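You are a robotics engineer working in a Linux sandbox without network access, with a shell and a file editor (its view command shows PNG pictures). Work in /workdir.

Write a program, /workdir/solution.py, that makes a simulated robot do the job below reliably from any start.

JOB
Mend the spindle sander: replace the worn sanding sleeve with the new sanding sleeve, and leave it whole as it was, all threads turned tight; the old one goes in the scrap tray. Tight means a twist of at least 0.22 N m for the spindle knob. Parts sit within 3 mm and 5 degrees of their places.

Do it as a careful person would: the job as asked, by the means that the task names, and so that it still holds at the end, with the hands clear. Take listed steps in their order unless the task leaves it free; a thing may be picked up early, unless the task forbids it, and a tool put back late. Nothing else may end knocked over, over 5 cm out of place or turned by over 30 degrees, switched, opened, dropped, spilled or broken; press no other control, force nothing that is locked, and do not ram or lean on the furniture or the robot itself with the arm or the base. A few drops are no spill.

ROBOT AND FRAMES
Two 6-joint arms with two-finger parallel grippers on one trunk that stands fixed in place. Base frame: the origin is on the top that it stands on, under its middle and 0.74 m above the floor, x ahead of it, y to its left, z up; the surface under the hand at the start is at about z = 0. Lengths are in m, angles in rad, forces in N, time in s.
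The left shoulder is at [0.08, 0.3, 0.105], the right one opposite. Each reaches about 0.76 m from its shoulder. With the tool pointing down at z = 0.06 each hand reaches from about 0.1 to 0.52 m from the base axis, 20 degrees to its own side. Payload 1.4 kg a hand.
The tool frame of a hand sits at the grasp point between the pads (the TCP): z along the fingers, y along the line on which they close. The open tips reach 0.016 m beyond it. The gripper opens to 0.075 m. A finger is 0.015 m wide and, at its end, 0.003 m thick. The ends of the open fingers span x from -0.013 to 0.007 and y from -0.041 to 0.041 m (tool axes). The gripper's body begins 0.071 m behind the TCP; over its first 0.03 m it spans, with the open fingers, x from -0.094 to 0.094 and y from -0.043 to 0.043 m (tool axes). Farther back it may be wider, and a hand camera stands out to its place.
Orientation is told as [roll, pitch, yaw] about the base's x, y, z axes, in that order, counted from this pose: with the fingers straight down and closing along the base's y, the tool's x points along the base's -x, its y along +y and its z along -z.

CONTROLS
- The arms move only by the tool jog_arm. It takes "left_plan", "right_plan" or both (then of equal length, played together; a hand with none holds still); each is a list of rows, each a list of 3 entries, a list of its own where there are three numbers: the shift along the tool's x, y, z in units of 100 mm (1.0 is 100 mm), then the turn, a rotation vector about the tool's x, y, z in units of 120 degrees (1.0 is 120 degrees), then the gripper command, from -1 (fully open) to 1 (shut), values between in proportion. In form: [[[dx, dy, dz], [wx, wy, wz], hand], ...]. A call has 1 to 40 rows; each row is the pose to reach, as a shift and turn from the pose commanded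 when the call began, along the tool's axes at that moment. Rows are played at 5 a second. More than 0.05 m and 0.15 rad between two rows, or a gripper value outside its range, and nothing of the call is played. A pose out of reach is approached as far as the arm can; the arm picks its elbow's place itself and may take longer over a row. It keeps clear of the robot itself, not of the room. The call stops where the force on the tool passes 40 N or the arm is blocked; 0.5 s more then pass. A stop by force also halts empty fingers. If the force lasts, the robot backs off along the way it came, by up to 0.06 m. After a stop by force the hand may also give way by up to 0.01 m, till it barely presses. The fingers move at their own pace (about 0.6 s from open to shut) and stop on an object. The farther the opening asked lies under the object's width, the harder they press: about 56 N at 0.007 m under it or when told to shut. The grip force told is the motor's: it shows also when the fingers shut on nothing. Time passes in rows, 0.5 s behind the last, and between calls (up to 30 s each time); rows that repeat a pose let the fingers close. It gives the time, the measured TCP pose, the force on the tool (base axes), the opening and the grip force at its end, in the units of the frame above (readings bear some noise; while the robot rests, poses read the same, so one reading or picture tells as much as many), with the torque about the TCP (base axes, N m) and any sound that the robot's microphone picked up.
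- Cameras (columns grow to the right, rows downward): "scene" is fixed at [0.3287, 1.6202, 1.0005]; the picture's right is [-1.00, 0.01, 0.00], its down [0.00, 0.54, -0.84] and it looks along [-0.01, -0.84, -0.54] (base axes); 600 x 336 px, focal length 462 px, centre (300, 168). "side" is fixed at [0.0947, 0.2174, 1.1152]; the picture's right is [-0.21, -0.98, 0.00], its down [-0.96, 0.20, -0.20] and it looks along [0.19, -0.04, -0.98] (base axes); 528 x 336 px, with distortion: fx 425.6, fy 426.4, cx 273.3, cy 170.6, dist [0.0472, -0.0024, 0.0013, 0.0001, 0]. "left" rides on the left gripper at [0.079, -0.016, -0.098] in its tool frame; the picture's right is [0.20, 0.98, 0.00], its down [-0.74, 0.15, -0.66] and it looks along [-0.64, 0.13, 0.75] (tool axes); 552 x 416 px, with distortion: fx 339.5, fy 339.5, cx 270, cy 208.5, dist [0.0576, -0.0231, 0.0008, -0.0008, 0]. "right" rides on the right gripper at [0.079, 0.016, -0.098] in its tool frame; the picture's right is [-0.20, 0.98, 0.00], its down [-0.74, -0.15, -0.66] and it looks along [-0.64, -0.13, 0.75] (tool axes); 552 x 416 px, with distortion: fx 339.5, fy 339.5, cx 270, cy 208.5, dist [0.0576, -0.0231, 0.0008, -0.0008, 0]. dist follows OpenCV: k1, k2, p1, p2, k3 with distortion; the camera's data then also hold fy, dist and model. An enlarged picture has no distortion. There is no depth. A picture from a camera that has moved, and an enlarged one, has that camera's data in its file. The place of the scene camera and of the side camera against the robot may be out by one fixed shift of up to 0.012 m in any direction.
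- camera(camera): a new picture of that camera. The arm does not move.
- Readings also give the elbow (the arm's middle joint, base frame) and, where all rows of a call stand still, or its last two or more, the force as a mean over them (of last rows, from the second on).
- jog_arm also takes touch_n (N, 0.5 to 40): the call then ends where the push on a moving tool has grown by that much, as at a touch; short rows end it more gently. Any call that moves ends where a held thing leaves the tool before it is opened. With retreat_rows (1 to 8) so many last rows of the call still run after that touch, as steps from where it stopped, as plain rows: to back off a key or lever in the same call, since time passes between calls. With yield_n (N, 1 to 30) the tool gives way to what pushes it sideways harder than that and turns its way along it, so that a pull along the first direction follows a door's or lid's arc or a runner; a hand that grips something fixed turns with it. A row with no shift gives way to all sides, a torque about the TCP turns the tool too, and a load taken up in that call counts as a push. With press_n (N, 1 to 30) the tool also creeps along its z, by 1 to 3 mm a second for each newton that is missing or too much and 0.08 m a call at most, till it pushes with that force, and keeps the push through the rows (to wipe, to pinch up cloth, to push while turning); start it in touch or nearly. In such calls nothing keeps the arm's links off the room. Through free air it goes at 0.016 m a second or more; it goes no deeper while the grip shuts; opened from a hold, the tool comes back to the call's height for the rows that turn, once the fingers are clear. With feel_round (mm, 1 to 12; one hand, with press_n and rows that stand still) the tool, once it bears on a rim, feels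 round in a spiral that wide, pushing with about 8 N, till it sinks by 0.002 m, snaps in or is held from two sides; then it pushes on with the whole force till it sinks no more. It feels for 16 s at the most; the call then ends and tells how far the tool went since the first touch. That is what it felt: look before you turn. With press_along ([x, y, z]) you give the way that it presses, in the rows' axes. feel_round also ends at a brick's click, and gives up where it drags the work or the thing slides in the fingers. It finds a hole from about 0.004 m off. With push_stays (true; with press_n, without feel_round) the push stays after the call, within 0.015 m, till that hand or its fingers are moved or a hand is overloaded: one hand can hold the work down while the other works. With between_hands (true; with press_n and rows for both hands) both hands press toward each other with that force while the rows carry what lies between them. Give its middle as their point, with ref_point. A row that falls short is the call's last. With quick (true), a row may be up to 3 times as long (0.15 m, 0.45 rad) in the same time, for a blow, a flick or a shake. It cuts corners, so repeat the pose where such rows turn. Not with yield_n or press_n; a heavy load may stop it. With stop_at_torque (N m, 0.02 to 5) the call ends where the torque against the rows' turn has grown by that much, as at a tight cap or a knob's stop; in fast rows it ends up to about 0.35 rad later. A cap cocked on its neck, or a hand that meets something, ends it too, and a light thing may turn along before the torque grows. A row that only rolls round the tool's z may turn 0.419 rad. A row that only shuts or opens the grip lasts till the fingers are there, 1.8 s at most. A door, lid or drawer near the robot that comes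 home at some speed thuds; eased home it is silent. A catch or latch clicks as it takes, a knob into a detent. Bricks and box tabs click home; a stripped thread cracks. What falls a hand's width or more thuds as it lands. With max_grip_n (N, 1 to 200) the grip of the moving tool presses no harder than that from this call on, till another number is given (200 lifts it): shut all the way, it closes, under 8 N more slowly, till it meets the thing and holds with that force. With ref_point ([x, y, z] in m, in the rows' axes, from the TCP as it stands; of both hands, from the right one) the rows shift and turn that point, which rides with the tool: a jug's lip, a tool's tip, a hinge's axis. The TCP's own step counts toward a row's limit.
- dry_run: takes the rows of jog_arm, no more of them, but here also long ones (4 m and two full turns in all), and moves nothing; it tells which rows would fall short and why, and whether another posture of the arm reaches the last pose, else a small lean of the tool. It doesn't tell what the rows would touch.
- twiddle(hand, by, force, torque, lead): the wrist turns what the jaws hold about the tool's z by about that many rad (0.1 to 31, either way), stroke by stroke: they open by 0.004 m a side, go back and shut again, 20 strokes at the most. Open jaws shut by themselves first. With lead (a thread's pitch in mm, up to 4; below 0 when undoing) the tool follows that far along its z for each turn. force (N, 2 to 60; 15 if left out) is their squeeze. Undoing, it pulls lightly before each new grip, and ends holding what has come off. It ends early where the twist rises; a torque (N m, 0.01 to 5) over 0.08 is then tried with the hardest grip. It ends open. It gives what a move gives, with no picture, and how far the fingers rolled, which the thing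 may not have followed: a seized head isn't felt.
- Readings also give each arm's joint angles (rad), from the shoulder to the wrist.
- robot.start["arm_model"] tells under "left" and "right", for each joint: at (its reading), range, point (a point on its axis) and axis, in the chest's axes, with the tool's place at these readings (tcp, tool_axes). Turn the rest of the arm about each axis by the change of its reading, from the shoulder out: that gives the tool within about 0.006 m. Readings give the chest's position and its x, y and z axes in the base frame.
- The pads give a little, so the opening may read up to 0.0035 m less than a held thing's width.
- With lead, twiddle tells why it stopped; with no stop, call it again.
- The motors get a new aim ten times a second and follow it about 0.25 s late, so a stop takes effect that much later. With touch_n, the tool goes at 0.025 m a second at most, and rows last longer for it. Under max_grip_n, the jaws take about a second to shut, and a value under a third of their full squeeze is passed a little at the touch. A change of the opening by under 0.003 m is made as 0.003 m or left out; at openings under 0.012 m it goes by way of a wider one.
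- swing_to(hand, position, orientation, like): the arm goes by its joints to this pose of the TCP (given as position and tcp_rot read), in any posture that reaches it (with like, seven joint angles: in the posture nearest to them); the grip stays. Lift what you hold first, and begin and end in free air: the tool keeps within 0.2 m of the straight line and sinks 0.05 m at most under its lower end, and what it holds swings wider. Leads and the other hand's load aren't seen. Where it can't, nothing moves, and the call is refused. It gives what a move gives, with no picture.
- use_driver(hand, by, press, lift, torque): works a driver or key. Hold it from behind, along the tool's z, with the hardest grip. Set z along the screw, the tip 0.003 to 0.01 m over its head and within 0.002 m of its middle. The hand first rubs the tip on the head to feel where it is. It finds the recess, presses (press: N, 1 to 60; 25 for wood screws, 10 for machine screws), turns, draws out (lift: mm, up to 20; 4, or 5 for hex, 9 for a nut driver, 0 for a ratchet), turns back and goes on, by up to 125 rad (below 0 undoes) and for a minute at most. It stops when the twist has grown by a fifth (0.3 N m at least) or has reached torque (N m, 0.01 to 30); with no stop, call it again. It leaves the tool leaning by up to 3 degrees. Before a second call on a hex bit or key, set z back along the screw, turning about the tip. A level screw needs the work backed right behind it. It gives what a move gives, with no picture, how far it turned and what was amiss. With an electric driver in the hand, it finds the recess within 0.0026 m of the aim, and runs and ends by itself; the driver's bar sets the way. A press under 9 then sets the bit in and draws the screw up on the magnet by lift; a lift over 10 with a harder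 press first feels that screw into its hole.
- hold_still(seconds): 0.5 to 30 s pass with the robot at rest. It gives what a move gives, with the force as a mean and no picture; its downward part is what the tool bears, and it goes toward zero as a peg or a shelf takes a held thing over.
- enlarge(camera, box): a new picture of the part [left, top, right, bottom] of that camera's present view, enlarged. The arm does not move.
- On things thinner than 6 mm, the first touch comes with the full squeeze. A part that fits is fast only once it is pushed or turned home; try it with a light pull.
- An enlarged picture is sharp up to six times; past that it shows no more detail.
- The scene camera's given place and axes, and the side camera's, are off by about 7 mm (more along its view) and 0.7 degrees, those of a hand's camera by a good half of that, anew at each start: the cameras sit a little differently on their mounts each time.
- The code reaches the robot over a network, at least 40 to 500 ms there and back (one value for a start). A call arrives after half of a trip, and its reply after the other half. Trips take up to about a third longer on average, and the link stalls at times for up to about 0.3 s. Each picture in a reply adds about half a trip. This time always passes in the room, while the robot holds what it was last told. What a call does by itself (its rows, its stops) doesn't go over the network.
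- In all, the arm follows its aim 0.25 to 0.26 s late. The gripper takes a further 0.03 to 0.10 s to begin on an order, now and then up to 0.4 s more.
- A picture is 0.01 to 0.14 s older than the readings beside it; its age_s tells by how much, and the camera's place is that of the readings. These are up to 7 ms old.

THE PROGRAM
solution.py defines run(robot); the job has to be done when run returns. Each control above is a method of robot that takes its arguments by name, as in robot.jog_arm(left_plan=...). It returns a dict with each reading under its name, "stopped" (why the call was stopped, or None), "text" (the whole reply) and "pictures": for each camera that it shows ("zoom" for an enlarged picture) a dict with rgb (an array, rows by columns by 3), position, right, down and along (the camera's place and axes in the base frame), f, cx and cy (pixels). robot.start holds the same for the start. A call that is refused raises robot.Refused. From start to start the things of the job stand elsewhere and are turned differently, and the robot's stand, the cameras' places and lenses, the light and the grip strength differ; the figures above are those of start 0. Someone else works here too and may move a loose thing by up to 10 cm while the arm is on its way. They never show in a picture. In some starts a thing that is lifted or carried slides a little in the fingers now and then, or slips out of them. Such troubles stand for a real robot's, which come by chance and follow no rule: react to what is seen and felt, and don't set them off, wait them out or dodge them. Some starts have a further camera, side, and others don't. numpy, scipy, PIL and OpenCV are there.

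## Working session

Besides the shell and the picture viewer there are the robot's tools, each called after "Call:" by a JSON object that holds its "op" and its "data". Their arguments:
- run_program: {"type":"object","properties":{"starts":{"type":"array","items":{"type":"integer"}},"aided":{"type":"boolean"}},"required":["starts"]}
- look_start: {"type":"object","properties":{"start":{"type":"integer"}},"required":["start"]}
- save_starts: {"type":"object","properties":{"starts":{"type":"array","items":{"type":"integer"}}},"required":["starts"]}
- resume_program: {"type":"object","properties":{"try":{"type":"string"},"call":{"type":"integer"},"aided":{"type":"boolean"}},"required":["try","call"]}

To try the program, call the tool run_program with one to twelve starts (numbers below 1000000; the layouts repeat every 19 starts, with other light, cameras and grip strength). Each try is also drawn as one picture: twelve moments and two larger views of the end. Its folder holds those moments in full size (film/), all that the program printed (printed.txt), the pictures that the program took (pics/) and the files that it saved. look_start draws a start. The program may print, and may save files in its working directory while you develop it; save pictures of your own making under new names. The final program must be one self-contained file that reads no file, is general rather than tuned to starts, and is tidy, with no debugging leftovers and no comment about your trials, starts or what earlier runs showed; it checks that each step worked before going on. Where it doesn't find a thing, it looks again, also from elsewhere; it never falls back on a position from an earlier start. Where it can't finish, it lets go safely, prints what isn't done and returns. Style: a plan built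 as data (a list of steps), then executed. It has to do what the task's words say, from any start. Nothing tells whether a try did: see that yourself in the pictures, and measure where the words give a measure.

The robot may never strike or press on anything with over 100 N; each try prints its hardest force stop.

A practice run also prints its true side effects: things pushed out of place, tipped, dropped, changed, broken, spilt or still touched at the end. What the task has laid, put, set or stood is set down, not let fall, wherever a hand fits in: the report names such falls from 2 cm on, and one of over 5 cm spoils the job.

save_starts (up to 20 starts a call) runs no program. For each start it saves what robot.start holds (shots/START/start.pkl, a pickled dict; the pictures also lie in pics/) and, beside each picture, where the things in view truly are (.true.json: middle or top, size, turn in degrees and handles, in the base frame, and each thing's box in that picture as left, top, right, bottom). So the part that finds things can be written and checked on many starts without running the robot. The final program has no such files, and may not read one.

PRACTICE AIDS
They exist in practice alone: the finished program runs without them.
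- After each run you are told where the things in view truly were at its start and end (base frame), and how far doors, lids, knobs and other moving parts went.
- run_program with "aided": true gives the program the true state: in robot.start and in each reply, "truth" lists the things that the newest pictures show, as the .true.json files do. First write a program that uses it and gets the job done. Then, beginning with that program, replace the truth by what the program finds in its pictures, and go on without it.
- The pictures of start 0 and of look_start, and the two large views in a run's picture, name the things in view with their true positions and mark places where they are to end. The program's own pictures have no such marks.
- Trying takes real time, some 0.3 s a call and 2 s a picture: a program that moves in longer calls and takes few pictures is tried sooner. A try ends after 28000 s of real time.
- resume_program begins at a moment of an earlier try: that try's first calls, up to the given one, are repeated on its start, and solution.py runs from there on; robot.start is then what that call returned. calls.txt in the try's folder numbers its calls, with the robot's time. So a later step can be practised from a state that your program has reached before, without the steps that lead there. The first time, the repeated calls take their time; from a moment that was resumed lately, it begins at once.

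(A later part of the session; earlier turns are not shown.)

```bash
cd /workdir; ls runs | tail -20; wc -l src/*; for s in 101 104; do echo == $s; tail -40 runs/048_start$s/debug.txt | cut -c1-220; done
```

```text
044_start2006
044_start2007
045_start2001
045_start2003
045_start2006
045_start2007
046_start2001
046_start2003
046_start2006
046_start2007
047_start2003
047_start2006
047_start2007
047_start2009
048_start100
048_start101
048_start102
048_start103
048_start104
048_start107
  124 src/p1_geometry.py
  228 src/p2_vision.py
  265 src/p3_things.py
  284 src/p4_arm.py
  517 src/p5_job.py
   45 src/p6_plan.py
 1463 total
== 101
   [153] sight right n 140 [0.2 0.8 0.2] [ 0.11 -0.13  0.02]
   [153] spindle knob share 0.94 n 59 at [ 271.2 -132.9   70. ] tilt 0.0 err [-0.2  0.6 -0.7] yaw -97.0 truetilt 0 z [0.07, 0.098]
   [154] settled [ 0.1 -1.2 -0.4]
   [155] closed right on knob 0.0308
   [156] stroke roll 1.57 z 0.0934 w 0.0308
   [157] comes off True
Done: unscrew the knob
      DROP kno< 9
lay the knob aside: the knob slipped out of the fingers
   [167] sight right n 169 [-0.3  0.5 -0.1] [-0.02 -0.25  0.04]
   [167] spindle knob share 0.00 n 13 at [ 271.2 -133.4   65.3] tilt 0.0 err [-18.   54.4  50.5] yaw 29.0 truetilt 0 z [0.014, 0.042]
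   [167] search knob share 0.94 n 66 at [ 289.2 -187.7   13.7] tilt 0.2 err [-0.1  0.1 -1. ] yaw 29.0 truetilt 0 z [0.014, 0.042]
   [170] sight right n 172 [0.1 0.1 0.2] [-0.17 -0.27 -0.38]
   [170] plan knob: none
   [171] plan knob: none
   [171] plan knob: none
lay the knob aside: no arm can bring the knob to its place
   [174] sight right n 165 [ 0.4 -0.3 -0.3] [0.15 0.21 0.07]
   [174] spindle knob share 0.00 n 11 at [ 270.1 -132.5   75.4] tilt 0.0 err [-19.1  55.3  60.7] yaw 29.0 truetilt 0 z [0.014, 0.042]
   [177] sight right n 105 [ 0.5 -0.8  0.4] [0.35 0.1  0.09]
   [177] plan knob: none
   [178] plan knob: none
   [178] plan knob: none
lay the knob aside: no arm can bring the knob to its place
   [181] sight right n 159 [0.4 0.8 0.1] [-0.26  0.03 -0.19]
   [181] spindle knob share 0.00 n 14 at [ 272.5 -134.5   72.1] tilt 0.0 err [-16.7  53.3  57.3] yaw 29.0 truetilt 0 z [0.014, 0.042]
   [184] sight right n 174 [-1.1 -0.3 -0.5] [-0.09 -0.05  0.3 ]
   [184] plan knob: none
   [185] plan knob: none
   [185] plan knob: none
lay the knob aside: no arm can bring the knob to its place
   [188] sight right n 107 [ 0.9 -0.9  0.6] [ 0.47  0.05 -0.22]
   [188] spindle knob share 0.00 n 3 at [ 272. -133.   71.] tilt 0.0 err [-17.2  54.8  56.3] yaw 29.0 truetilt 0 z [0.014, 0.042]
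   [191] sight right n 172 [-0.9  0.5 -0.7] [-0.48 -0.1   0.01]
   [191] plan knob: none
   [192] plan knob: none
   [192] plan knob: none
lay the knob aside: no arm can bring the knob to its place
Not done: lay the knob aside; lay the washer aside; put the worn sleeve in the scrap tray; put the new sleeve on the drum; put the washer back; put the knob back; tighten the knob; take the hands away
calls 193 pictures 41 cpu 21
== 104
   [148] comes off True
Done: unscrew the knob
      DROP kno< 6
lay the knob aside: the knob slipped out of the fingers
   [158] sight right n 185 [-0.9  1.9  0.1] [-0.01 -0.16  0.26]
   [158] spindle knob share 0.00 n 19 at [281.7 -25.7  70.5] tilt 0.0 err [-14.5  39.6  55.8] yaw -116.0 truetilt 0 z [0.014, 0.042]
   [158] search knob share 0.77 n 35 at [296.  -65.8  13.9] tilt 0.0 err [-0.2 -0.5 -0.9] yaw -116.0 truetilt 0 z [0.014, 0.042]
   [161] sight right n 181 [-0.9 -3.2 -0.8] [-0.06 -0.14 -0.22]
   [161] spindle knob share 0.00 n 19 at [280.6 -24.6  63. ] tilt 0.0 err [-15.6  40.8  48.3] yaw -116.0 truetilt 0 z [0.014, 0.042]
   [163] plan knob right grip [ 0.  0. 22.] tilt 0 from [296.9 -66.2  15.1] roll 1.10 to [ 320.  -121.9   14. ] roll -0.14
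   [167] sight right n 141 [-1.1  1.4  0.6] [-0.   -0.05  0.07]
   [174] lower left -0.7 lag [0.2 0.9 1.7] miss [-0.6 -0.3  0.7]
   [175] search knob share 0.70 n 44 at [294.9 -65.9  14.4] tilt 0.2 err [-1.3 -0.6 -0.4] yaw -116.0 truetilt 0 z [0.014, 0.042]
lay the knob aside: the fingers missed the knob
   [183] sight right n 144 [2.1 1.3 0.6] [0.03 0.15 0.07]
   [183] spindle knob share 0.00 n 17 at [281.4 -24.7  69.7] tilt 0.0 err [-14.8  40.6  54.9] yaw -116.0 truetilt 0 z [0.014, 0.042]
   [186] sight right n 180 [-1.1 -2.1 -1.1] [ 0.03 -0.13 -0.3 ]
   [186] spindle knob share 0.00 n 22 at [279.9 -24.1  61.4] tilt 0.0 err [-16.2  41.2  46.6] yaw -116.0 truetilt 0 z [0.014, 0.042]
   [188] plan knob right grip [ 0.  0. 22.] tilt 0 from [297.  -66.4  15.6] roll 1.10 to [ 320.  -121.9   14. ] roll -0.67
   [192] sight right n 140 [-0.8  1.   0.3] [-0.03 -0.02  0.3 ]
   [198] lower left 0.8 lag [-0.5  1.7  2.2] miss [-0.2 -0.9 -0.8]
lay the knob aside: the fingers missed the knob
   [207] sight right n 142 [1.6 0.6 0.7] [-0.03  0.29 -0.37]
   [207] spindle knob share 0.00 n 16 at [280.1 -24.2  70.2] tilt 0.0 err [-16.   41.2  55.5] yaw -116.0 truetilt 0 z [0.014, 0.042]
   [210] sight right n 180 [-1.2 -1.7 -0.9] [-0.   -0.15  0.24]
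   [210] spindle knob share 0.00 n 24 at [279.1 -25.   62.6] tilt 0.0 err [-17.1  40.3  47.8] yaw -116.0 truetilt 0 z [0.014, 0.042]
   [212] plan knob right grip [ 0.  0. 22.] tilt 0 from [297.1 -66.5  15.9] roll 1.11 to [ 320.  -121.9   14. ] roll 0.90
   [216] sight right n 140 [-0.3  0.9  0.2] [ 0.05 -0.15 -0.07]
   [223] lower left -0.7 lag [0.2 0.9 2. ] miss [0.  0.4 0.7]
lay the knob aside: the fingers missed the knob
   [232] sight right n 139 [1.9 1.5 0.7] [-0.01  0.2   0.07]
   [232] spindle knob share 0.00 n 21 at [280.4 -22.8  70.3] tilt 0.0 err [-15.8  42.5  55.6] yaw -116.0 truetilt 0 z [0.014, 0.042]
   [235] sight right n 180 [-1.  -2.6 -0.9] [-0.08 -0.06 -0.16]
   [235] spindle knob share 0.00 n 24 at [279.5 -25.1  62.9] tilt 0.1 err [-16.7  40.2  48.1] yaw -116.0 truetilt 0 z [0.014, 0.042]
   [237] plan knob right grip [ 0.  0. 22.] tilt 0 from [297.1 -66.2  15.3] roll 1.10 to [ 320.  -121.9   14. ] roll -0.15
   [241] sight right n 138 [-1.   1.1  0.1] [ 0.09 -0.05  0.18]
   [248] lower left -1.0 lag [-0.7  1.   1.7] miss [-0.1  0.1  1. ]
lay the knob aside: the fingers missed the knob
Not done: lay the knob aside; lay the washer aside; put the worn sleeve in the scrap tray; put the new sleeve on the drum; put the washer back; put the knob back; tighten the knob; take the hands away
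calls 255 pictures 48 cpu 27
```

```bash
cd /workdir; cat src/p3_things.py src/p5_job.py
```

```text
# ------------------------------------------------------------------------------ things

PLATE_TOP, PLATE_HALF = 0.014, (0.0659, 0.1359)
DRUM_TOP, ROD_TOP = 0.059, 0.073
TRAY_FLOOR, TRAY_RIM, TRAY_HALF = 0.004, 0.04, (0.0825, 0.0675)
PITCH = 0.00125


def plate_edges(eye):
    """The red ring, green label, screws and rim of the sander's plate, round the spindle's foot."""
    top = PLATE_TOP * Z
    label = np.array([[-0.038, 0.05, 0], [-0.012, 0.05, 0], [-0.012, 0.12, 0], [-0.038, 0.12, 0]]) + top
    groups = [circle_edges(top, 0.042, 72, RED)]
    groups += [line_edges(label[i], label[(i + 1) % 4], outward, count, GREEN)
               for i, (outward, count) in enumerate([(-Y, 6), (X, 14), (Y, 6), (-X, 14)])]
    groups += [circle_edges(top + [x, y, 0], 0.0048, 12, LIGHT)
               for x, y in product((-0.0541, 0.0541), (-0.1243, 0.1243))]
    for outward, along in ((X, Y), (-X, Y), (Y, X), (-Y, X)):
        out, length = (abs(axis[:2] @ PLATE_HALF) for axis in (outward, along))
        rims = [(out, PLATE_TOP), (out + 0.0041, 0.0064), (out + 0.0041, 0.001)]
        out, z = max(rims, key=lambda rim: (rim[0] - eye @ outward) / (eye[2] - rim[1]))
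        middle = out * outward + z * Z
        groups.append(line_edges(middle - length * along, middle + length * along, outward,
                                 round(length * 300), GREY))
    return joined(groups)


class Thing:
    """Something to find. Its frame lies in the middle of its foot, z up its axis.

    Its look tells how it stands out. Its tint bounds the logarithms of red over green, of blue over
    green, and of green over the picture's usual green; pure is the share of its face that must keep to them.
    """
    step = 0.004            # of the search grid
    enough = 0.5            # the share of its edges that must show
    pose = None             # where it was last seen

    def __init__(self, name, look, tint, pure):
        self.name, self.look, self.tint, self.pure = name, look, tint, pure
        self.body = self.solid(48)

    def edges(self, eye):
        return self.body.outline(eye, self.look + 0.4 * ANY)

    def rests(self):
        """The ways it can lie on a level top, with its middle over the origin, each in all its turns."""
        return [[Pose()]]

    def tinted(self, view, fit):
        """The fit, or none of it where the colours are wrong. With a perfect outline, any brightness will do."""
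        edges = self.body.outline(view.eye(fit.pose), self.look)
        inside = [edges.points - depth * edges.outward for depth in (0.001, 0.003, 0.006)]
        tones = view.tones(fit.pose.place(np.concatenate(inside)))
        red, green, blue = tones[np.isfinite(tones[:, 0])].T
        tints, (low, high) = np.c_[red - green, blue - green, green - view.light], np.transpose(self.tint)
        right = np.all(((low < tints) & (tints < high))[:, :2 if fit.share > 0.9 else 3], axis=1)
        return fit if right.sum() > self.pure * max(len(right), 30) else fit._replace(share=0)

    def fit(self, view, pose, spread):
        """Fits it to the picture; the spread tells how far each of its six freedoms may be out."""
        pixels = max(spread[:3]) / view.pixel_size(pose.p)
        reaches = [reach for reach in (20, 13, 8, 5) if reach < 2 * pixels] + [3, 3]
        return view.snap(self.edges, pose, spread, reaches)

    def refine(self, view, pose):
        """Slides and turns it on its support till it fits. What lies aslant is freer, so its fit counts less."""
        rise, lean, weight = (0.002, 0.01, 1) if abs(pose.R[2, 2]) > 0.99 else (0.004, 0.13, 0.9)
        fit = self.tinted(view, self.fit(view, pose, [self.step, self.step, rise, lean, lean, 0.15]))
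        return fit._replace(share=weight * fit.share)

    def scores(self, view, rest, places, step):
        """How much each of some places close together looks as if it lay there."""
        middle = rest + places.mean(0)
        eye, pixel = view.eye(middle), view.pixel_size(middle.p)
        return (view.edge_scores(thinned(self.edges(eye), 48), rest, places, round(0.6 * step / pixel))
                + view.colour_scores(thinned(self.body.outline(eye, self.look), 20), rest, places, 0.6 * step) / 2)

    def candidates(self, view, rests, places, step):
        """Its likeliest poses, the best first."""
        patches = np.rint(3 * unit(places - view.pose.p)) @ [1, 10, 100]
        scores = np.zeros((len(rests), len(places)))
        for (row, rest), patch in product(enumerate(rests), set(patches)):
            scores[row, patches == patch] = self.scores(view, rest, places[patches == patch], step)
        while np.any(scores > 0):
            row, column = np.unravel_index(np.argmax(scores), scores.shape)
            yield rests[row] + places[column]
            near = apart(places, places[column]) < 3 * step
            scores[:, near] -= 0.03
            scores[row, near] = -1

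    def search(self, view, middle, half, level=lambda places: 0, possible=lambda places: True):
        """The best fit at any possible place in a square; level gives the height of the support there."""
        step = max(self.step, 2.5 * view.pixel_size(middle))
        places = middle * FLAT + grid((half + step / 2, half + step / 2, 0), step)
        places[:, 2] = level(places)
        places = places[possible(places) & np.all(abs(view.pixels(places) - view.size / 2) < view.size * 0.6, axis=1)]
        fits = [self.refine(view, pose) for i, rests in enumerate(self.rests())
                for pose in islice(self.candidates(view, rests, places, step), 4 if i else 8)]
        return best_fit(fit for fit in fits if possible(fit.pose.p))


class Sander(Thing):
    """Sought by the red ring on its plate."""
    radius, enough = 0.042, 0.45

    def solid(self, count):
        return Solid((ring(self.radius, count), PLATE_TOP - 0.001, PLATE_TOP))

    def edges(self, eye):
        return plate_edges(eye)

    def scores(self, view, rest, places, step):
        return view.colour_scores(circle_edges(PLATE_TOP * Z, self.radius, 24, RED), rest, places, 0.6 * step)

    def refine(self, view, pose):
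        plate = Solid((oblong(PLATE_HALF, 48), 0, PLATE_TOP))
        best = max((rest + pose.p for rest in swept(Pose(), pi, 0.05)), key=lambda pose: view.colour_scores(
            plate.outline(view.eye(pose), GREY), pose, np.zeros((1, 3)), 0.008)[0])
        return best_fit(self.tinted(view, self.fit(view, best @ end, [0.02, 0.02, 0.01, 0.06, 0.06, 0.1]))
                        for end in swept(Pose(), 2 * pi, pi))


class Tray(Thing):
    radius, step, enough = 0.1, 0.012, 0.4

    def solid(self, count):
        return Solid((oblong(TRAY_HALF, 2 * count), 0, TRAY_RIM))

    def rests(self):
        return [swept(Pose(), pi)]


class Part(Thing):
    """A part of the spindle. Its foot meets the spindle at the height mouth and goes down to seat.

    Each of its holds is a height over its foot, a tilt of the tool, how far beyond the TCP it is gripped
    and perhaps a roll of the tool. Its tilts are those at which it may come to lie.
    """
    grips_round = 24        # how many ways round its axis it offers the same grip
    reversible = True       # whether its two ends are alike
    steepest = pi           # the greatest tilt of the tool with which it is put on the spindle
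    leeway = 0.0            # how far the fingertips may reach below it when it is set down
    upset = False           # whether it may have tipped over
    fallen = False          # whether it came to its place by slipping out of the fingers

    def __init__(self, *traits):
        super().__init__(*traits)
        self.grips = [self.grip(*hold) for hold in self.holds]

    def fit(self, view, pose, spread):
        """Tries all turns and shifts within the spread first, as shadows would lead a fit from afar astray."""
        shifts, rated = grid(spread[:3], 0.00099), []
        for change in grid(spread[3:], 0.12):
            start = pose.turned(change, self.middle(pose))
            scores = view.edge_scores(self.edges(view.eye(start)), start, shifts)
            start += shifts[np.argmax(scores - 0.04 * norm(shifts / spread[:3], axis=1))]
            fit = view.snap(self.edges, start, np.minimum(spread, np.repeat([0.002, 0.06], 3)), (4, 3, 3))
            rated.append((fit.share + fit.count / 200 - 0.1 * norm(change[:2] / spread[3:5]), fit))
        return max(rated, key=lambda pair: pair[0])[1]

    def lying(self, spots):
        """How it can lie on these spots other than upright."""
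        poses = [Pose(R=turn(tilt * Y)) for tilt in self.tilts]
        poses = [pose + -(self.middle(pose) * FLAT + self.span(pose)[0] * Z) for pose in poses]
        return [spot @ pose for pose in poses for spot in spots]

    def settled(self, pose):
        """How it comes to lie when it is let go in a pose."""
        return pose

    def rests(self):
        standing = swept(Pose(), 2 * pi / self.grips_round)
        return [standing] + [swept(rest, 2 * pi) for rest in self.lying([Pose()]) if self.upset]

    def alike(self, pose):
        """Its other frames, which leave it just where it is."""
        ends = [pose] + [pose @ Pose(self.height * Z, DOWN)] * self.reversible
        return [end @ Pose(R=turn(2 * pi * i / self.grips_round * Z)) for end in ends for i in range(self.grips_round)]

    def middle(self, pose):
        return pose.place(self.height / 2 * Z)

    def span(self, pose):
        """The heights of its lowest and highest points."""
        heights = pose.place(self.body.points)[:, 2]
        return heights.min(), heights.max()

    def grip(self, height, tilt, bite, roll=0):
        """The tool's pose, in the part's frame, when it grips the part."""
        axes = tool_axes(0, tilt) @ turn(roll * Z)
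        return Pose(height * Z - bite * axes[:, 2], axes)


class Sleeve(Part):
    radius, bore, height = 0.022, 0.0193, 0.0506
    mouth, seat = DRUM_TOP, 0.008
    width, force, enough = 0.0416, 15, 0.6
    holds = [*product((0.034, 0.052), (0, 0.2, 0.4, -0.3, 0.6, -0.5), [0]), (0.036, 0.9, 0), (0.036, -0.75, 0),
             (height / 2, pi / 2, 0)]
    tilts = [pi / 2]

    def solid(self, count):
        return Solid((ring(self.radius, count), 0, self.height))

    def edges(self, eye):
        end = self.height * Z * (eye[2] > self.height / 2)
        rim = circle_edges(end, self.radius, 48, LIGHT)
        rim = chosen(rim, dot(rim.outward, eye - rim.points) > 0)
        opening = [rim, circle_edges(end, self.bore, 48, -LIGHT)] * (not 0 < eye[2] < self.height)
        return joined([self.body.outline(eye, ANY)] + opening)


class Washer(Part):
    radius, bore, height = 0.0234, 0.0044, 0.0042
    mouth, seat = ROD_TOP, DRUM_TOP
    width, force, enough = 0.045, 35, 0.57
    holds = [(0, 0, 0.006), *product([0], (0, 0.2, -0.2, 0.4), [0.013]),
             *product([0.002], (0.4, 0.7), [0.013], [pi]), *product([0.002], (1.0, 1.3, pi / 2), [0.009], [pi])]
    tilts, steepest, leeway = [0.25, 0.55, 0.85, 1.15, 1.42], 0.6, 0.009

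    def solid(self, count):
        return Solid((ring(self.radius, max(count, 20)), 0, self.height))

    def edges(self, eye):
        face = self.height * Z * (eye[2] > 0)
        rim = circle_edges(face, self.radius, 48, ANY)
        rim = chosen(rim, dot(rim.outward, eye - rim.points) > 0)
        return joined([self.body.outline(eye, ANY), rim, circle_edges(face, self.bore, 20, ANY)])

    def settled(self, pose):
        return Pose(self.middle(pose)).at_height(self.span(pose)[0])

    def scores(self, view, rest, places, step):
        """Not where it would be seen edge on, as it then looks like any straight line."""
        return super().scores(view, rest, places, step) * (abs(unit(view.pose.p - places) @ rest.R[:, 2]) > 0.35)

    def fit(self, view, pose, spread):
        """A fit that rests on few edges counts less, as a sleeve's rim is nearly of its size."""
        fit = super().fit(view, pose, spread)
        return fit._replace(share=fit.share * min(fit.count / 45, 1))

    def tinted(self, view, fit):
        """On its edge it mirrors what is round it, so that a good outline has to do."""
        return fit if abs(fit.pose.R[2, 2]) < 0.6 and fit.share > 0.77 else super().tinted(view, fit)

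    def refine(self, view, pose):
        fit = super().refine(view, pose)
        return fit if abs(unit(view.eye(fit.pose))[2]) > 0.3 else fit._replace(share=0)


class Knob(Part):
    radius, hub, neck, height = 0.02, 0.009, 0.0164, 0.0265
    mouth, seat, tight = ROD_TOP, 0.07, 0.063
    width, force, enough = 0.031, 45, 0.5
    holds = [*product([0.022], (0, 0.2, 0.4, -0.3), [0]),
             *product([0.0215], (0.8, -0.8, 0.7, -0.7, -pi / 2, pi / 2, pi - 0.8, 0.8 - pi, pi), [0.007]),
             *product([height / 2], [pi / 2], [0.004], (pi / 2, -pi / 2))]
    tilts, steepest = [pi / 2, 1.12, pi], 0.17
    grips_round, reversible = 4, False

    def solid(self, count):
        star = ring(lambda angle: 0.0165 - 0.0032 * np.cos(4 * angle), max(count, 16))
        return Solid((star, self.neck, self.height), (ring(self.hub, count * 2 // 3), 0, self.neck))


# ------------------------------------------------------------------------------ the job

LOOK_HEIGHT = 0.145
HANDY = 0.28                # at this distance from its foot an arm can lean its hand most freely
GAP = 0.026                 # by which the open fingers are wider than a part
SNUG, TIGHT = 0.4, 0.65     # N m; the second is well over what is asked for, as the wrist's friction is in it
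SPOTS = np.array(list(product((-0.033, 0.033), (-0.1, 0.1), [PLATE_TOP])))      # for parts, on the plate
TRIES = np.r_[np.zeros((2, 3)), ring(0.0012, 4), ring(0.0022, 6)]               # to find a hole


class Job:
    def __init__(self, robot):
        self.robot = robot
        self.arms = [Arm(robot, name) for name in ("left", "right")]
        self.sander = Sander("sander", RED, ((0.3, 3), (-0.5, 0.2), (-4, 4)), 0.25)
        self.tray = Tray("scrap tray", YELLOW, ((-0.05, 0.45), (-3, -0.5), (-4, 4)), 0.15)
        self.new = Sleeve("new sleeve", RED, ((0.33, 3), (-0.8, 0.1), (-4, 4)), 0.3)
        self.worn = Sleeve("worn sleeve", -LIGHT, ((-0.08, 0.33), (-0.5, 0.12), (-4, -0.2)), 0.6)
        self.washer = Washer("washer", GREY, ((-0.13, 0.16), (-0.22, 0.15), (-1.1, 4)), 0.6)
        self.knob = Knob("knob", -LIGHT, ((-0.18, 0.22), (-0.35, 0.18), (-4, -0.5)), 0.7)
        self.parts = [self.new, self.worn, self.washer, self.knob]
        self.roll = 0.0     # of the wrist, for taking and laying things
        self.blocked = []   # places where setting down has failed

    # What is where

    @property
    def spindle(self):
        return self.sander.pose.p

    @property
    def worker(self):
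        return self.arms_from(self.spindle)[0]

    def arms_from(self, place):
        return sorted(self.arms, key=lambda arm: apart(arm.foot, place))

    def on_spindle(self, place):
        return self.sander.pose is not None and apart(place, self.spindle) < 0.01
< truncated lines 305-450 >
...().at_height(0)
            seen = min((fit.pose @ end for end in swept(Pose(), 2 * pi, pi)), key=self.sander.pose.angle_to)
            arm.learn(self.sander.pose @ seen.inverse() @ arm.pose)

    def calibrate(self):
        """Lets each hand look at the plate from several sides."""
        for arm in self.arms_from(self.spindle):
            away = unit(self.spindle - arm.foot)
            distance = min(apart(self.spindle, arm.foot) - 0.02, 0.32)
            for back, roll, tilt in ((0.04, 0, 0), (0, -0.6, 0), (0.05, 0, 0.3), (0, 0.6, 0)):
                self.go(arm, arm.facing(arm.foot + (distance - back) * away + LOOK_HEIGHT * Z, roll, tilt))
                (self.look if arm.sightings else self.meet_plate)(arm)
            if len(arm.sightings) < 3:
                raise Trouble(f"the {arm.name} hand does not see the plate well enough")
        for part, z in ((self.worn, Sleeve.seat), (self.washer, Washer.seat), (self.knob, Knob.tight)):
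            part.pose = self.sander.pose.at_height(z)

    # Handling

    def park(self, but=None):
        for arm in self.arms:
            pose = arm.facing(arm.foot + 0.18 * heading(0.4 * np.sign(arm.foot[1])) + 0.155 * Z)
            if arm is not but and norm(arm.pose.p - pose.p) > 0.03:
                arm.travel(pose)

    def go(self, arm, pose):
        self.park(but=arm)
        arm.travel(pose)

    def has_room(self, part, pose, tool, leeway):
        """Whether the hand, opened for a part in that pose, is clear of everything; its tips have some leeway."""
        middle, points = part.middle(pose), hand_points(part.width + GAP)
        hand, sunk = tool.place(points), max(self.level(middle[None])[0] - part.span(pose)[0], 0)
        return np.all(hand[:, 2] + sunk + leeway * (points[:, 2] > -0.02) > self.heights(hand, middle) - 0.005)

    def handiest(self, arm, part, poses, grip, roll, leeway=0.0):
        """Of the part's poses at which the arm can see it, grip it so and lift it, the one nearest that roll."""
        for pose in sorted(poses, key=lambda pose: abs(arm.roll(pose @ grip) - roll)):
            tool, middle = pose @ grip, part.middle(pose)
            if tool.R[2, 2] > -0.5 or abs(tool.R[2, 1]) > 0.13 or abs(arm.roll(tool)) > 2.2:
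                continue
            back = drawn_back(tool)
            if (self.sight_gap((back @ arm.mount).p, middle) > min(0.025, apart(middle, self.spindle) - 0.002)
                    and all(self.has_room(part, pose, at, leeway) for at in (tool, back))
                    and arm.reaches(lifted(back), back, lifted(tool, part, grip.inverse()), tool)):
                return pose
        return None

    def target(self, arm, part, places, grip):
        """The pose to give a part at the first of these places that the arm can bring it to."""
        for place in places:
            if self.on_spindle(place.p) and -grip.R[2, 2] < np.cos(part.steepest):
                continue
            roll = self.roll
            if part is self.knob and self.on_spindle(place.p):
                roll = pi / 2       # leaves a half turn for the thread
            elif abs(place.R[2, 2]) < 0.5:
                roll = pi * (grip.R[2, 0] < 0)      # its top toward the arm, which can then stand it up
            elif place.R[2, 2] < 0:
                roll = 0.33         # lets the arm take it from the side and lay it over
            poses = [place.turned(yaw * Z, part.middle(place)) for yaw in np.arange(24) * pi / 12]
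            pose = self.handiest(arm, part, poses, grip, roll, part.leeway)
            if pose:
                return pose
        return None

    def destination(self, arm, places):
        """The same for the part in the hand, which has to go somewhere."""
        pose = self.target(arm, arm.load, places, arm.hold.inverse())
        if pose is None:
            raise Trouble(f"the {arm.name} arm finds no place for the {arm.load.name}")
        return pose

    def plan(self, part, arms, places):
        """An arm, the part's frame and the grip in it to take it by, and its pose at one of the places."""
        for arm in sorted(arms, key=lambda arm: max(apart(arm.foot, pose.p) for pose in [part.pose] + places[:1])):
            self.park(but=arm)
            for grip in part.grips:
                start = self.handiest(arm, part, part.alike(part.pose), grip, self.roll)
                end = start and self.target(arm, part, places, grip)
                if end:
                    return arm, start, grip, end
        return None

    def confirm(self, arm, part, pose, near):
        """The part's frame nearest to a pose, as the hand sees it now."""
        if self.sees(part, self.look(arm), part.middle(pose), near):
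            part.pose = min(part.alike(part.pose), key=pose.angle_to)
            if part.pose.angle_to(pose) < 0.5:
                return part.pose
        raise Trouble(f"the {part.name} is not where it should be")

    def pick(self, arm, part, start, grip):
        back = drawn_back(start @ grip)
        self.go(arm, back)
        arm.open(part.width + GAP)
        arm.move(back)
        start = self.confirm(arm, part, start, 0.02)
        arm.move((start @ grip).at_height(arm.pose.p[2]))
        arm.move((start @ grip).at_height(min(part.span(start)[1] + 0.026, arm.pose.p[2])))
        if arm.lower(start @ grip) > 0.006:
            part.grips.sort(key=lambda other: other is grip)        # next time, other grips come first
            raise Trouble(f"the fingers did not get down to the {part.name}")
        if self.on_spindle(start.p) or self.sight_gap((arm.pose @ arm.mount).p, part.middle(start)) > 0.03:
            start = self.confirm(arm, part, start, 0.006)
        arm.move(arm.aimed + arm.miss(start @ grip) * FLAT)
        arm.close_on(part)
        self.lift(arm)

    def lift(self, arm):
        arm.move(arm.aimed + 0.014 * Z, 0.004)
        if (arm.aimed.p - arm.pose.p)[2] > 0.008:
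            name = arm.load.name
            self.release(arm)
            raise Trouble(f"the {name} is stuck")
        arm.rise()

    def measure_hold(self, arm):
        """Looks at how the part lies in the fingers."""
        part, view = arm.load, self.look(arm).seen_from(arm.mount)
        fit = part.fit(view, arm.first_hold, [0.004, 0.001, 0.014, 0.02, 0.3, 0.02])
        if fit.share < part.enough:
            swung = part.fit(view, arm.first_hold, [0.012, 0.001, 0.014, 0.02, 0.8, 0.02])
            fit = swung if swung.share > fit.share + 0.2 else fit
        if fit.share < 0.85 * part.enough:
            raise Trouble(f"the {part.name} lies askew in the fingers")
        arm.hold = fit.pose

    def set_down(self, arm, end):
        part, tool = arm.load, end @ arm.hold.inverse()
        self.blocked.append(end.p)
        arm.move(tool.at_height(arm.pose.p[2]))
        arm.move(tool + 0.04 * Z)
        if arm.lower(tool + 0.006 * Z) > 0.014:
            raise Trouble(f"something is in the way of the {part.name}")
        arm.lower(tool + -0.012 * Z, 0.004)
        self.release(arm)
        self.blocked.pop()
        part.pose = part.settled(end)

    def release(self, arm):
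        part = arm.load
        part.pose = arm.pose @ arm.hold
        arm.ease()
        arm.open(part.width + GAP)
        arm.move(drawn_back(arm.aimed), 0.012)

    def insert(self, arm, end):
        """Lowers the held part onto the spindle, and tries again a little aside where it jams."""
        part = arm.load
        for aside in TRIES:
            above = end.at_height(part.mouth + 0.004) + aside
            arm.move(above @ arm.hold.inverse() + 0.045 * Z)
            self.measure_hold(arm)      # up here no mirror image of it merges with its outline
            tool = above @ arm.hold.inverse()
            arm.settle(tool, 0.0015)
            self.look(arm)
            arm.settle(tool)
            left = arm.lower(tool + -min(0.016, above.p[2] - part.seat) * Z, 0.003)
            if part is self.knob and left < 0.0045 and self.engage(arm):
                return
            if part is not self.knob and left < 0.003 and arm.lower(end @ arm.hold.inverse() + -0.005 * Z) < 0.008:
                return
            arm.move(arm.aimed.at_height(tool.p[2] + 0.002))
        raise Trouble(f"the {part.name} does not go onto the spindle")

    def put(self, arm, end):
        part = arm.load
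        self.go(arm, end @ arm.hold.inverse())
        if self.on_spindle(end.p):
            self.insert(arm, end)
            self.release(arm)
        else:
            self.measure_hold(arm)
            self.set_down(arm, end)
            end = part.pose
        self.confirm(arm, part, end, 0.01)
        part.upset = part.pose.R[2, 2] < 0.9

    def fetch(self, part, arms, places):
        """Gets the part into one of these hands, ready for one of the places; gives the arm and the pose there.

        Where no grip serves both ends, the part is first stood on the plate, or else laid there, and taken anew.
        """
        for _ in range(6):
            spots = [spot for spot in self.free_spots(part, self.arms_from(places[0].p)[0])
                     if apart(spot.p, part.middle(part.pose)) > 0.02]
            plan = direct = self.plan(part, arms, places)
            plan = plan or self.plan(part, self.arms, spots)
            plan = plan or self.plan(part, self.arms, part.lying(spots))
            if plan is None:
                break
            arm, start, grip, end = plan
            self.pick(arm, part, start, grip)
            if direct:
                return arm, end
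            self.put(arm, end)
        raise Trouble(f"no arm can bring the {part.name} to its place")

    def lay_aside(self, part):
        arm, spots = self.worker, self.free_spots(part, self.worker)
        if arm.load:
            self.put(arm, self.destination(arm, spots))
        elif apart(part.middle(part.pose), self.spindle) < 0.075:
            self.put(*self.fetch(part, [arm], spots))

    def mount(self, part):
        if not self.on_spindle(part.pose.p) or part.pose.p[2] > part.seat + 0.002:
            self.put(*self.fetch(part, [self.worker], [Pose(self.spindle + part.seat * Z)]))

    def scrap(self, part, tray):
        fallen, part.fallen = part.fallen, False
        if self.in_tray(part) and not fallen:
            return
        arm, end = self.fetch(part, self.arms, self.tray_spots())
        self.go(arm, end @ arm.hold.inverse())
        if not self.sees(tray, self.look(arm), end.p, 0.12):
            raise Trouble("the scrap tray is not where it was")
        self.put(arm, self.destination(arm, self.tray_spots()))
        if not (self.sees(tray, self.look(arm), tray.pose.p, 0.03) and self.in_tray(part)):
            raise Trouble(f"the {part.name} is not seen in the scrap tray")

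    # The thread

    def grip_knob(self, roll):
        """Closes on the knob on the spindle, between the lobes that bring the wrist nearest that roll."""
        arm, knob = self.worker, self.knob
        grip = knob.grip(*knob.holds[0])
        arm.open(0.06)
        if not self.on_spindle(arm.pose.p):
            self.go(arm, arm.facing(self.spindle, roll))
        arm.spin(roll - arm.roll(arm.aimed), self.spindle)
        fit = self.fit_on_spindle(knob, self.look(arm))
        if fit.share < knob.enough:
            raise Trouble("the knob is not seen on the spindle")
        poses = knob.alike(Pose(self.spindle, fit.pose.upright().R).at_height(fit.pose.p[2]))
        knob.pose = min((pose for pose in poses if abs(arm.roll(pose @ grip)) < 2),
                        key=lambda pose: abs(arm.roll(pose @ grip) - roll))
        tool = knob.pose @ grip
        if arm.pose.p[2] > tool.p[2] + 0.004:
            arm.move(tool.at_height(arm.aimed.p[2]))
            if arm.lower(tool) > 0.003:
                raise Trouble("the fingers did not get down to the knob")
        arm.settle(tool, 0.002)
        arm.close_on(knob)
        return arm

    def stroke(self, arm, roll, **options):
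        angle = roll - arm.roll(arm.aimed)
        return arm.spin(angle, self.spindle, PITCH * angle / (2 * pi), **options)

    def comes_off(self, arm):
        """Pulls lightly on the knob."""
        height, aimed = arm.pose.p[2], arm.aimed
        arm.move(aimed.at_height(height + 0.01), 0.004)
        if arm.pose.p[2] > height + 0.0025:
            return True
        arm.move(aimed.at_height(height))
        return False

    def unscrew(self, knob):
        if not self.on_spindle(knob.pose.p):
            return
        for _ in range(24):
            arm = self.grip_knob(-pi / 2)
            self.stroke(arm, pi / 2)
            if self.comes_off(arm):
                self.lift(arm)
                return
        raise Trouble("the knob does not come off")

    def engage(self, arm):
        """Gives the knob its first half turn; tells whether the thread took."""
        arm.ease(0.0025)
        self.stroke(arm, -pi / 2)
        if not self.comes_off(arm):
            return True
        self.stroke(arm, pi / 2)
        return False

    def run_down(self, knob):
        self.mount(knob)
        for _ in range(24):
            arm = self.grip_knob(pi / 2)
            arm.ease()
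            if self.stroke(arm, -pi / 2, stop_at_torque=SNUG):
                return
        raise Trouble("the knob does not come down")

    def tighten(self, knob):
        """Turns the knob on bit by bit till it bears the full torque at rest."""
        self.run_down(knob)
        arm, twist = self.grip_knob(pi / 2), 0
        arm.ease()
        while twist < TIGHT and arm.roll(arm.aimed) > -pi / 2:
            arm.spin(-0.08, self.spindle)
            twist = arm.twist()
        self.release(arm)
        if twist < TIGHT:
            raise Trouble("the knob does not get tight")
        if self.confirm(arm, knob, knob.pose, 0.01).p[2] > knob.tight + 0.0025:
            self.unscrew(knob)
            raise Trouble("the knob jams before it is down")
        print(f"The knob bears {twist:.2f} N m.")

    # After trouble

    def clear_hand(self, arm):
        """Lets go of what sits on the spindle, and sets any other load down."""
        part = arm.load
        if part:
            foot = (arm.pose @ arm.hold).p
            if self.on_spindle(foot) and foot[2] < part.mouth - 0.002:
                self.release(arm)
            else:
                spots, origin = self.free_spots(part, arm), [] if self.on_spindle(part.pose.p) else [part.pose]
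                end = self.destination(arm, spots + origin + part.lying(spots))
                self.go(arm, end @ arm.hold.inverse())
                self.set_down(arm, end)
        elif arm.grip > 0:
            arm.open(arm.opening + GAP)
        arm.rise()
        arm.open()

    def recover(self, things):
        """Empties the hands and looks for these things afresh."""
        for arm in self.arms:
            self.clear_hand(arm)
        for thing in things:
            thing.upset = True
            self.locate(thing)
```

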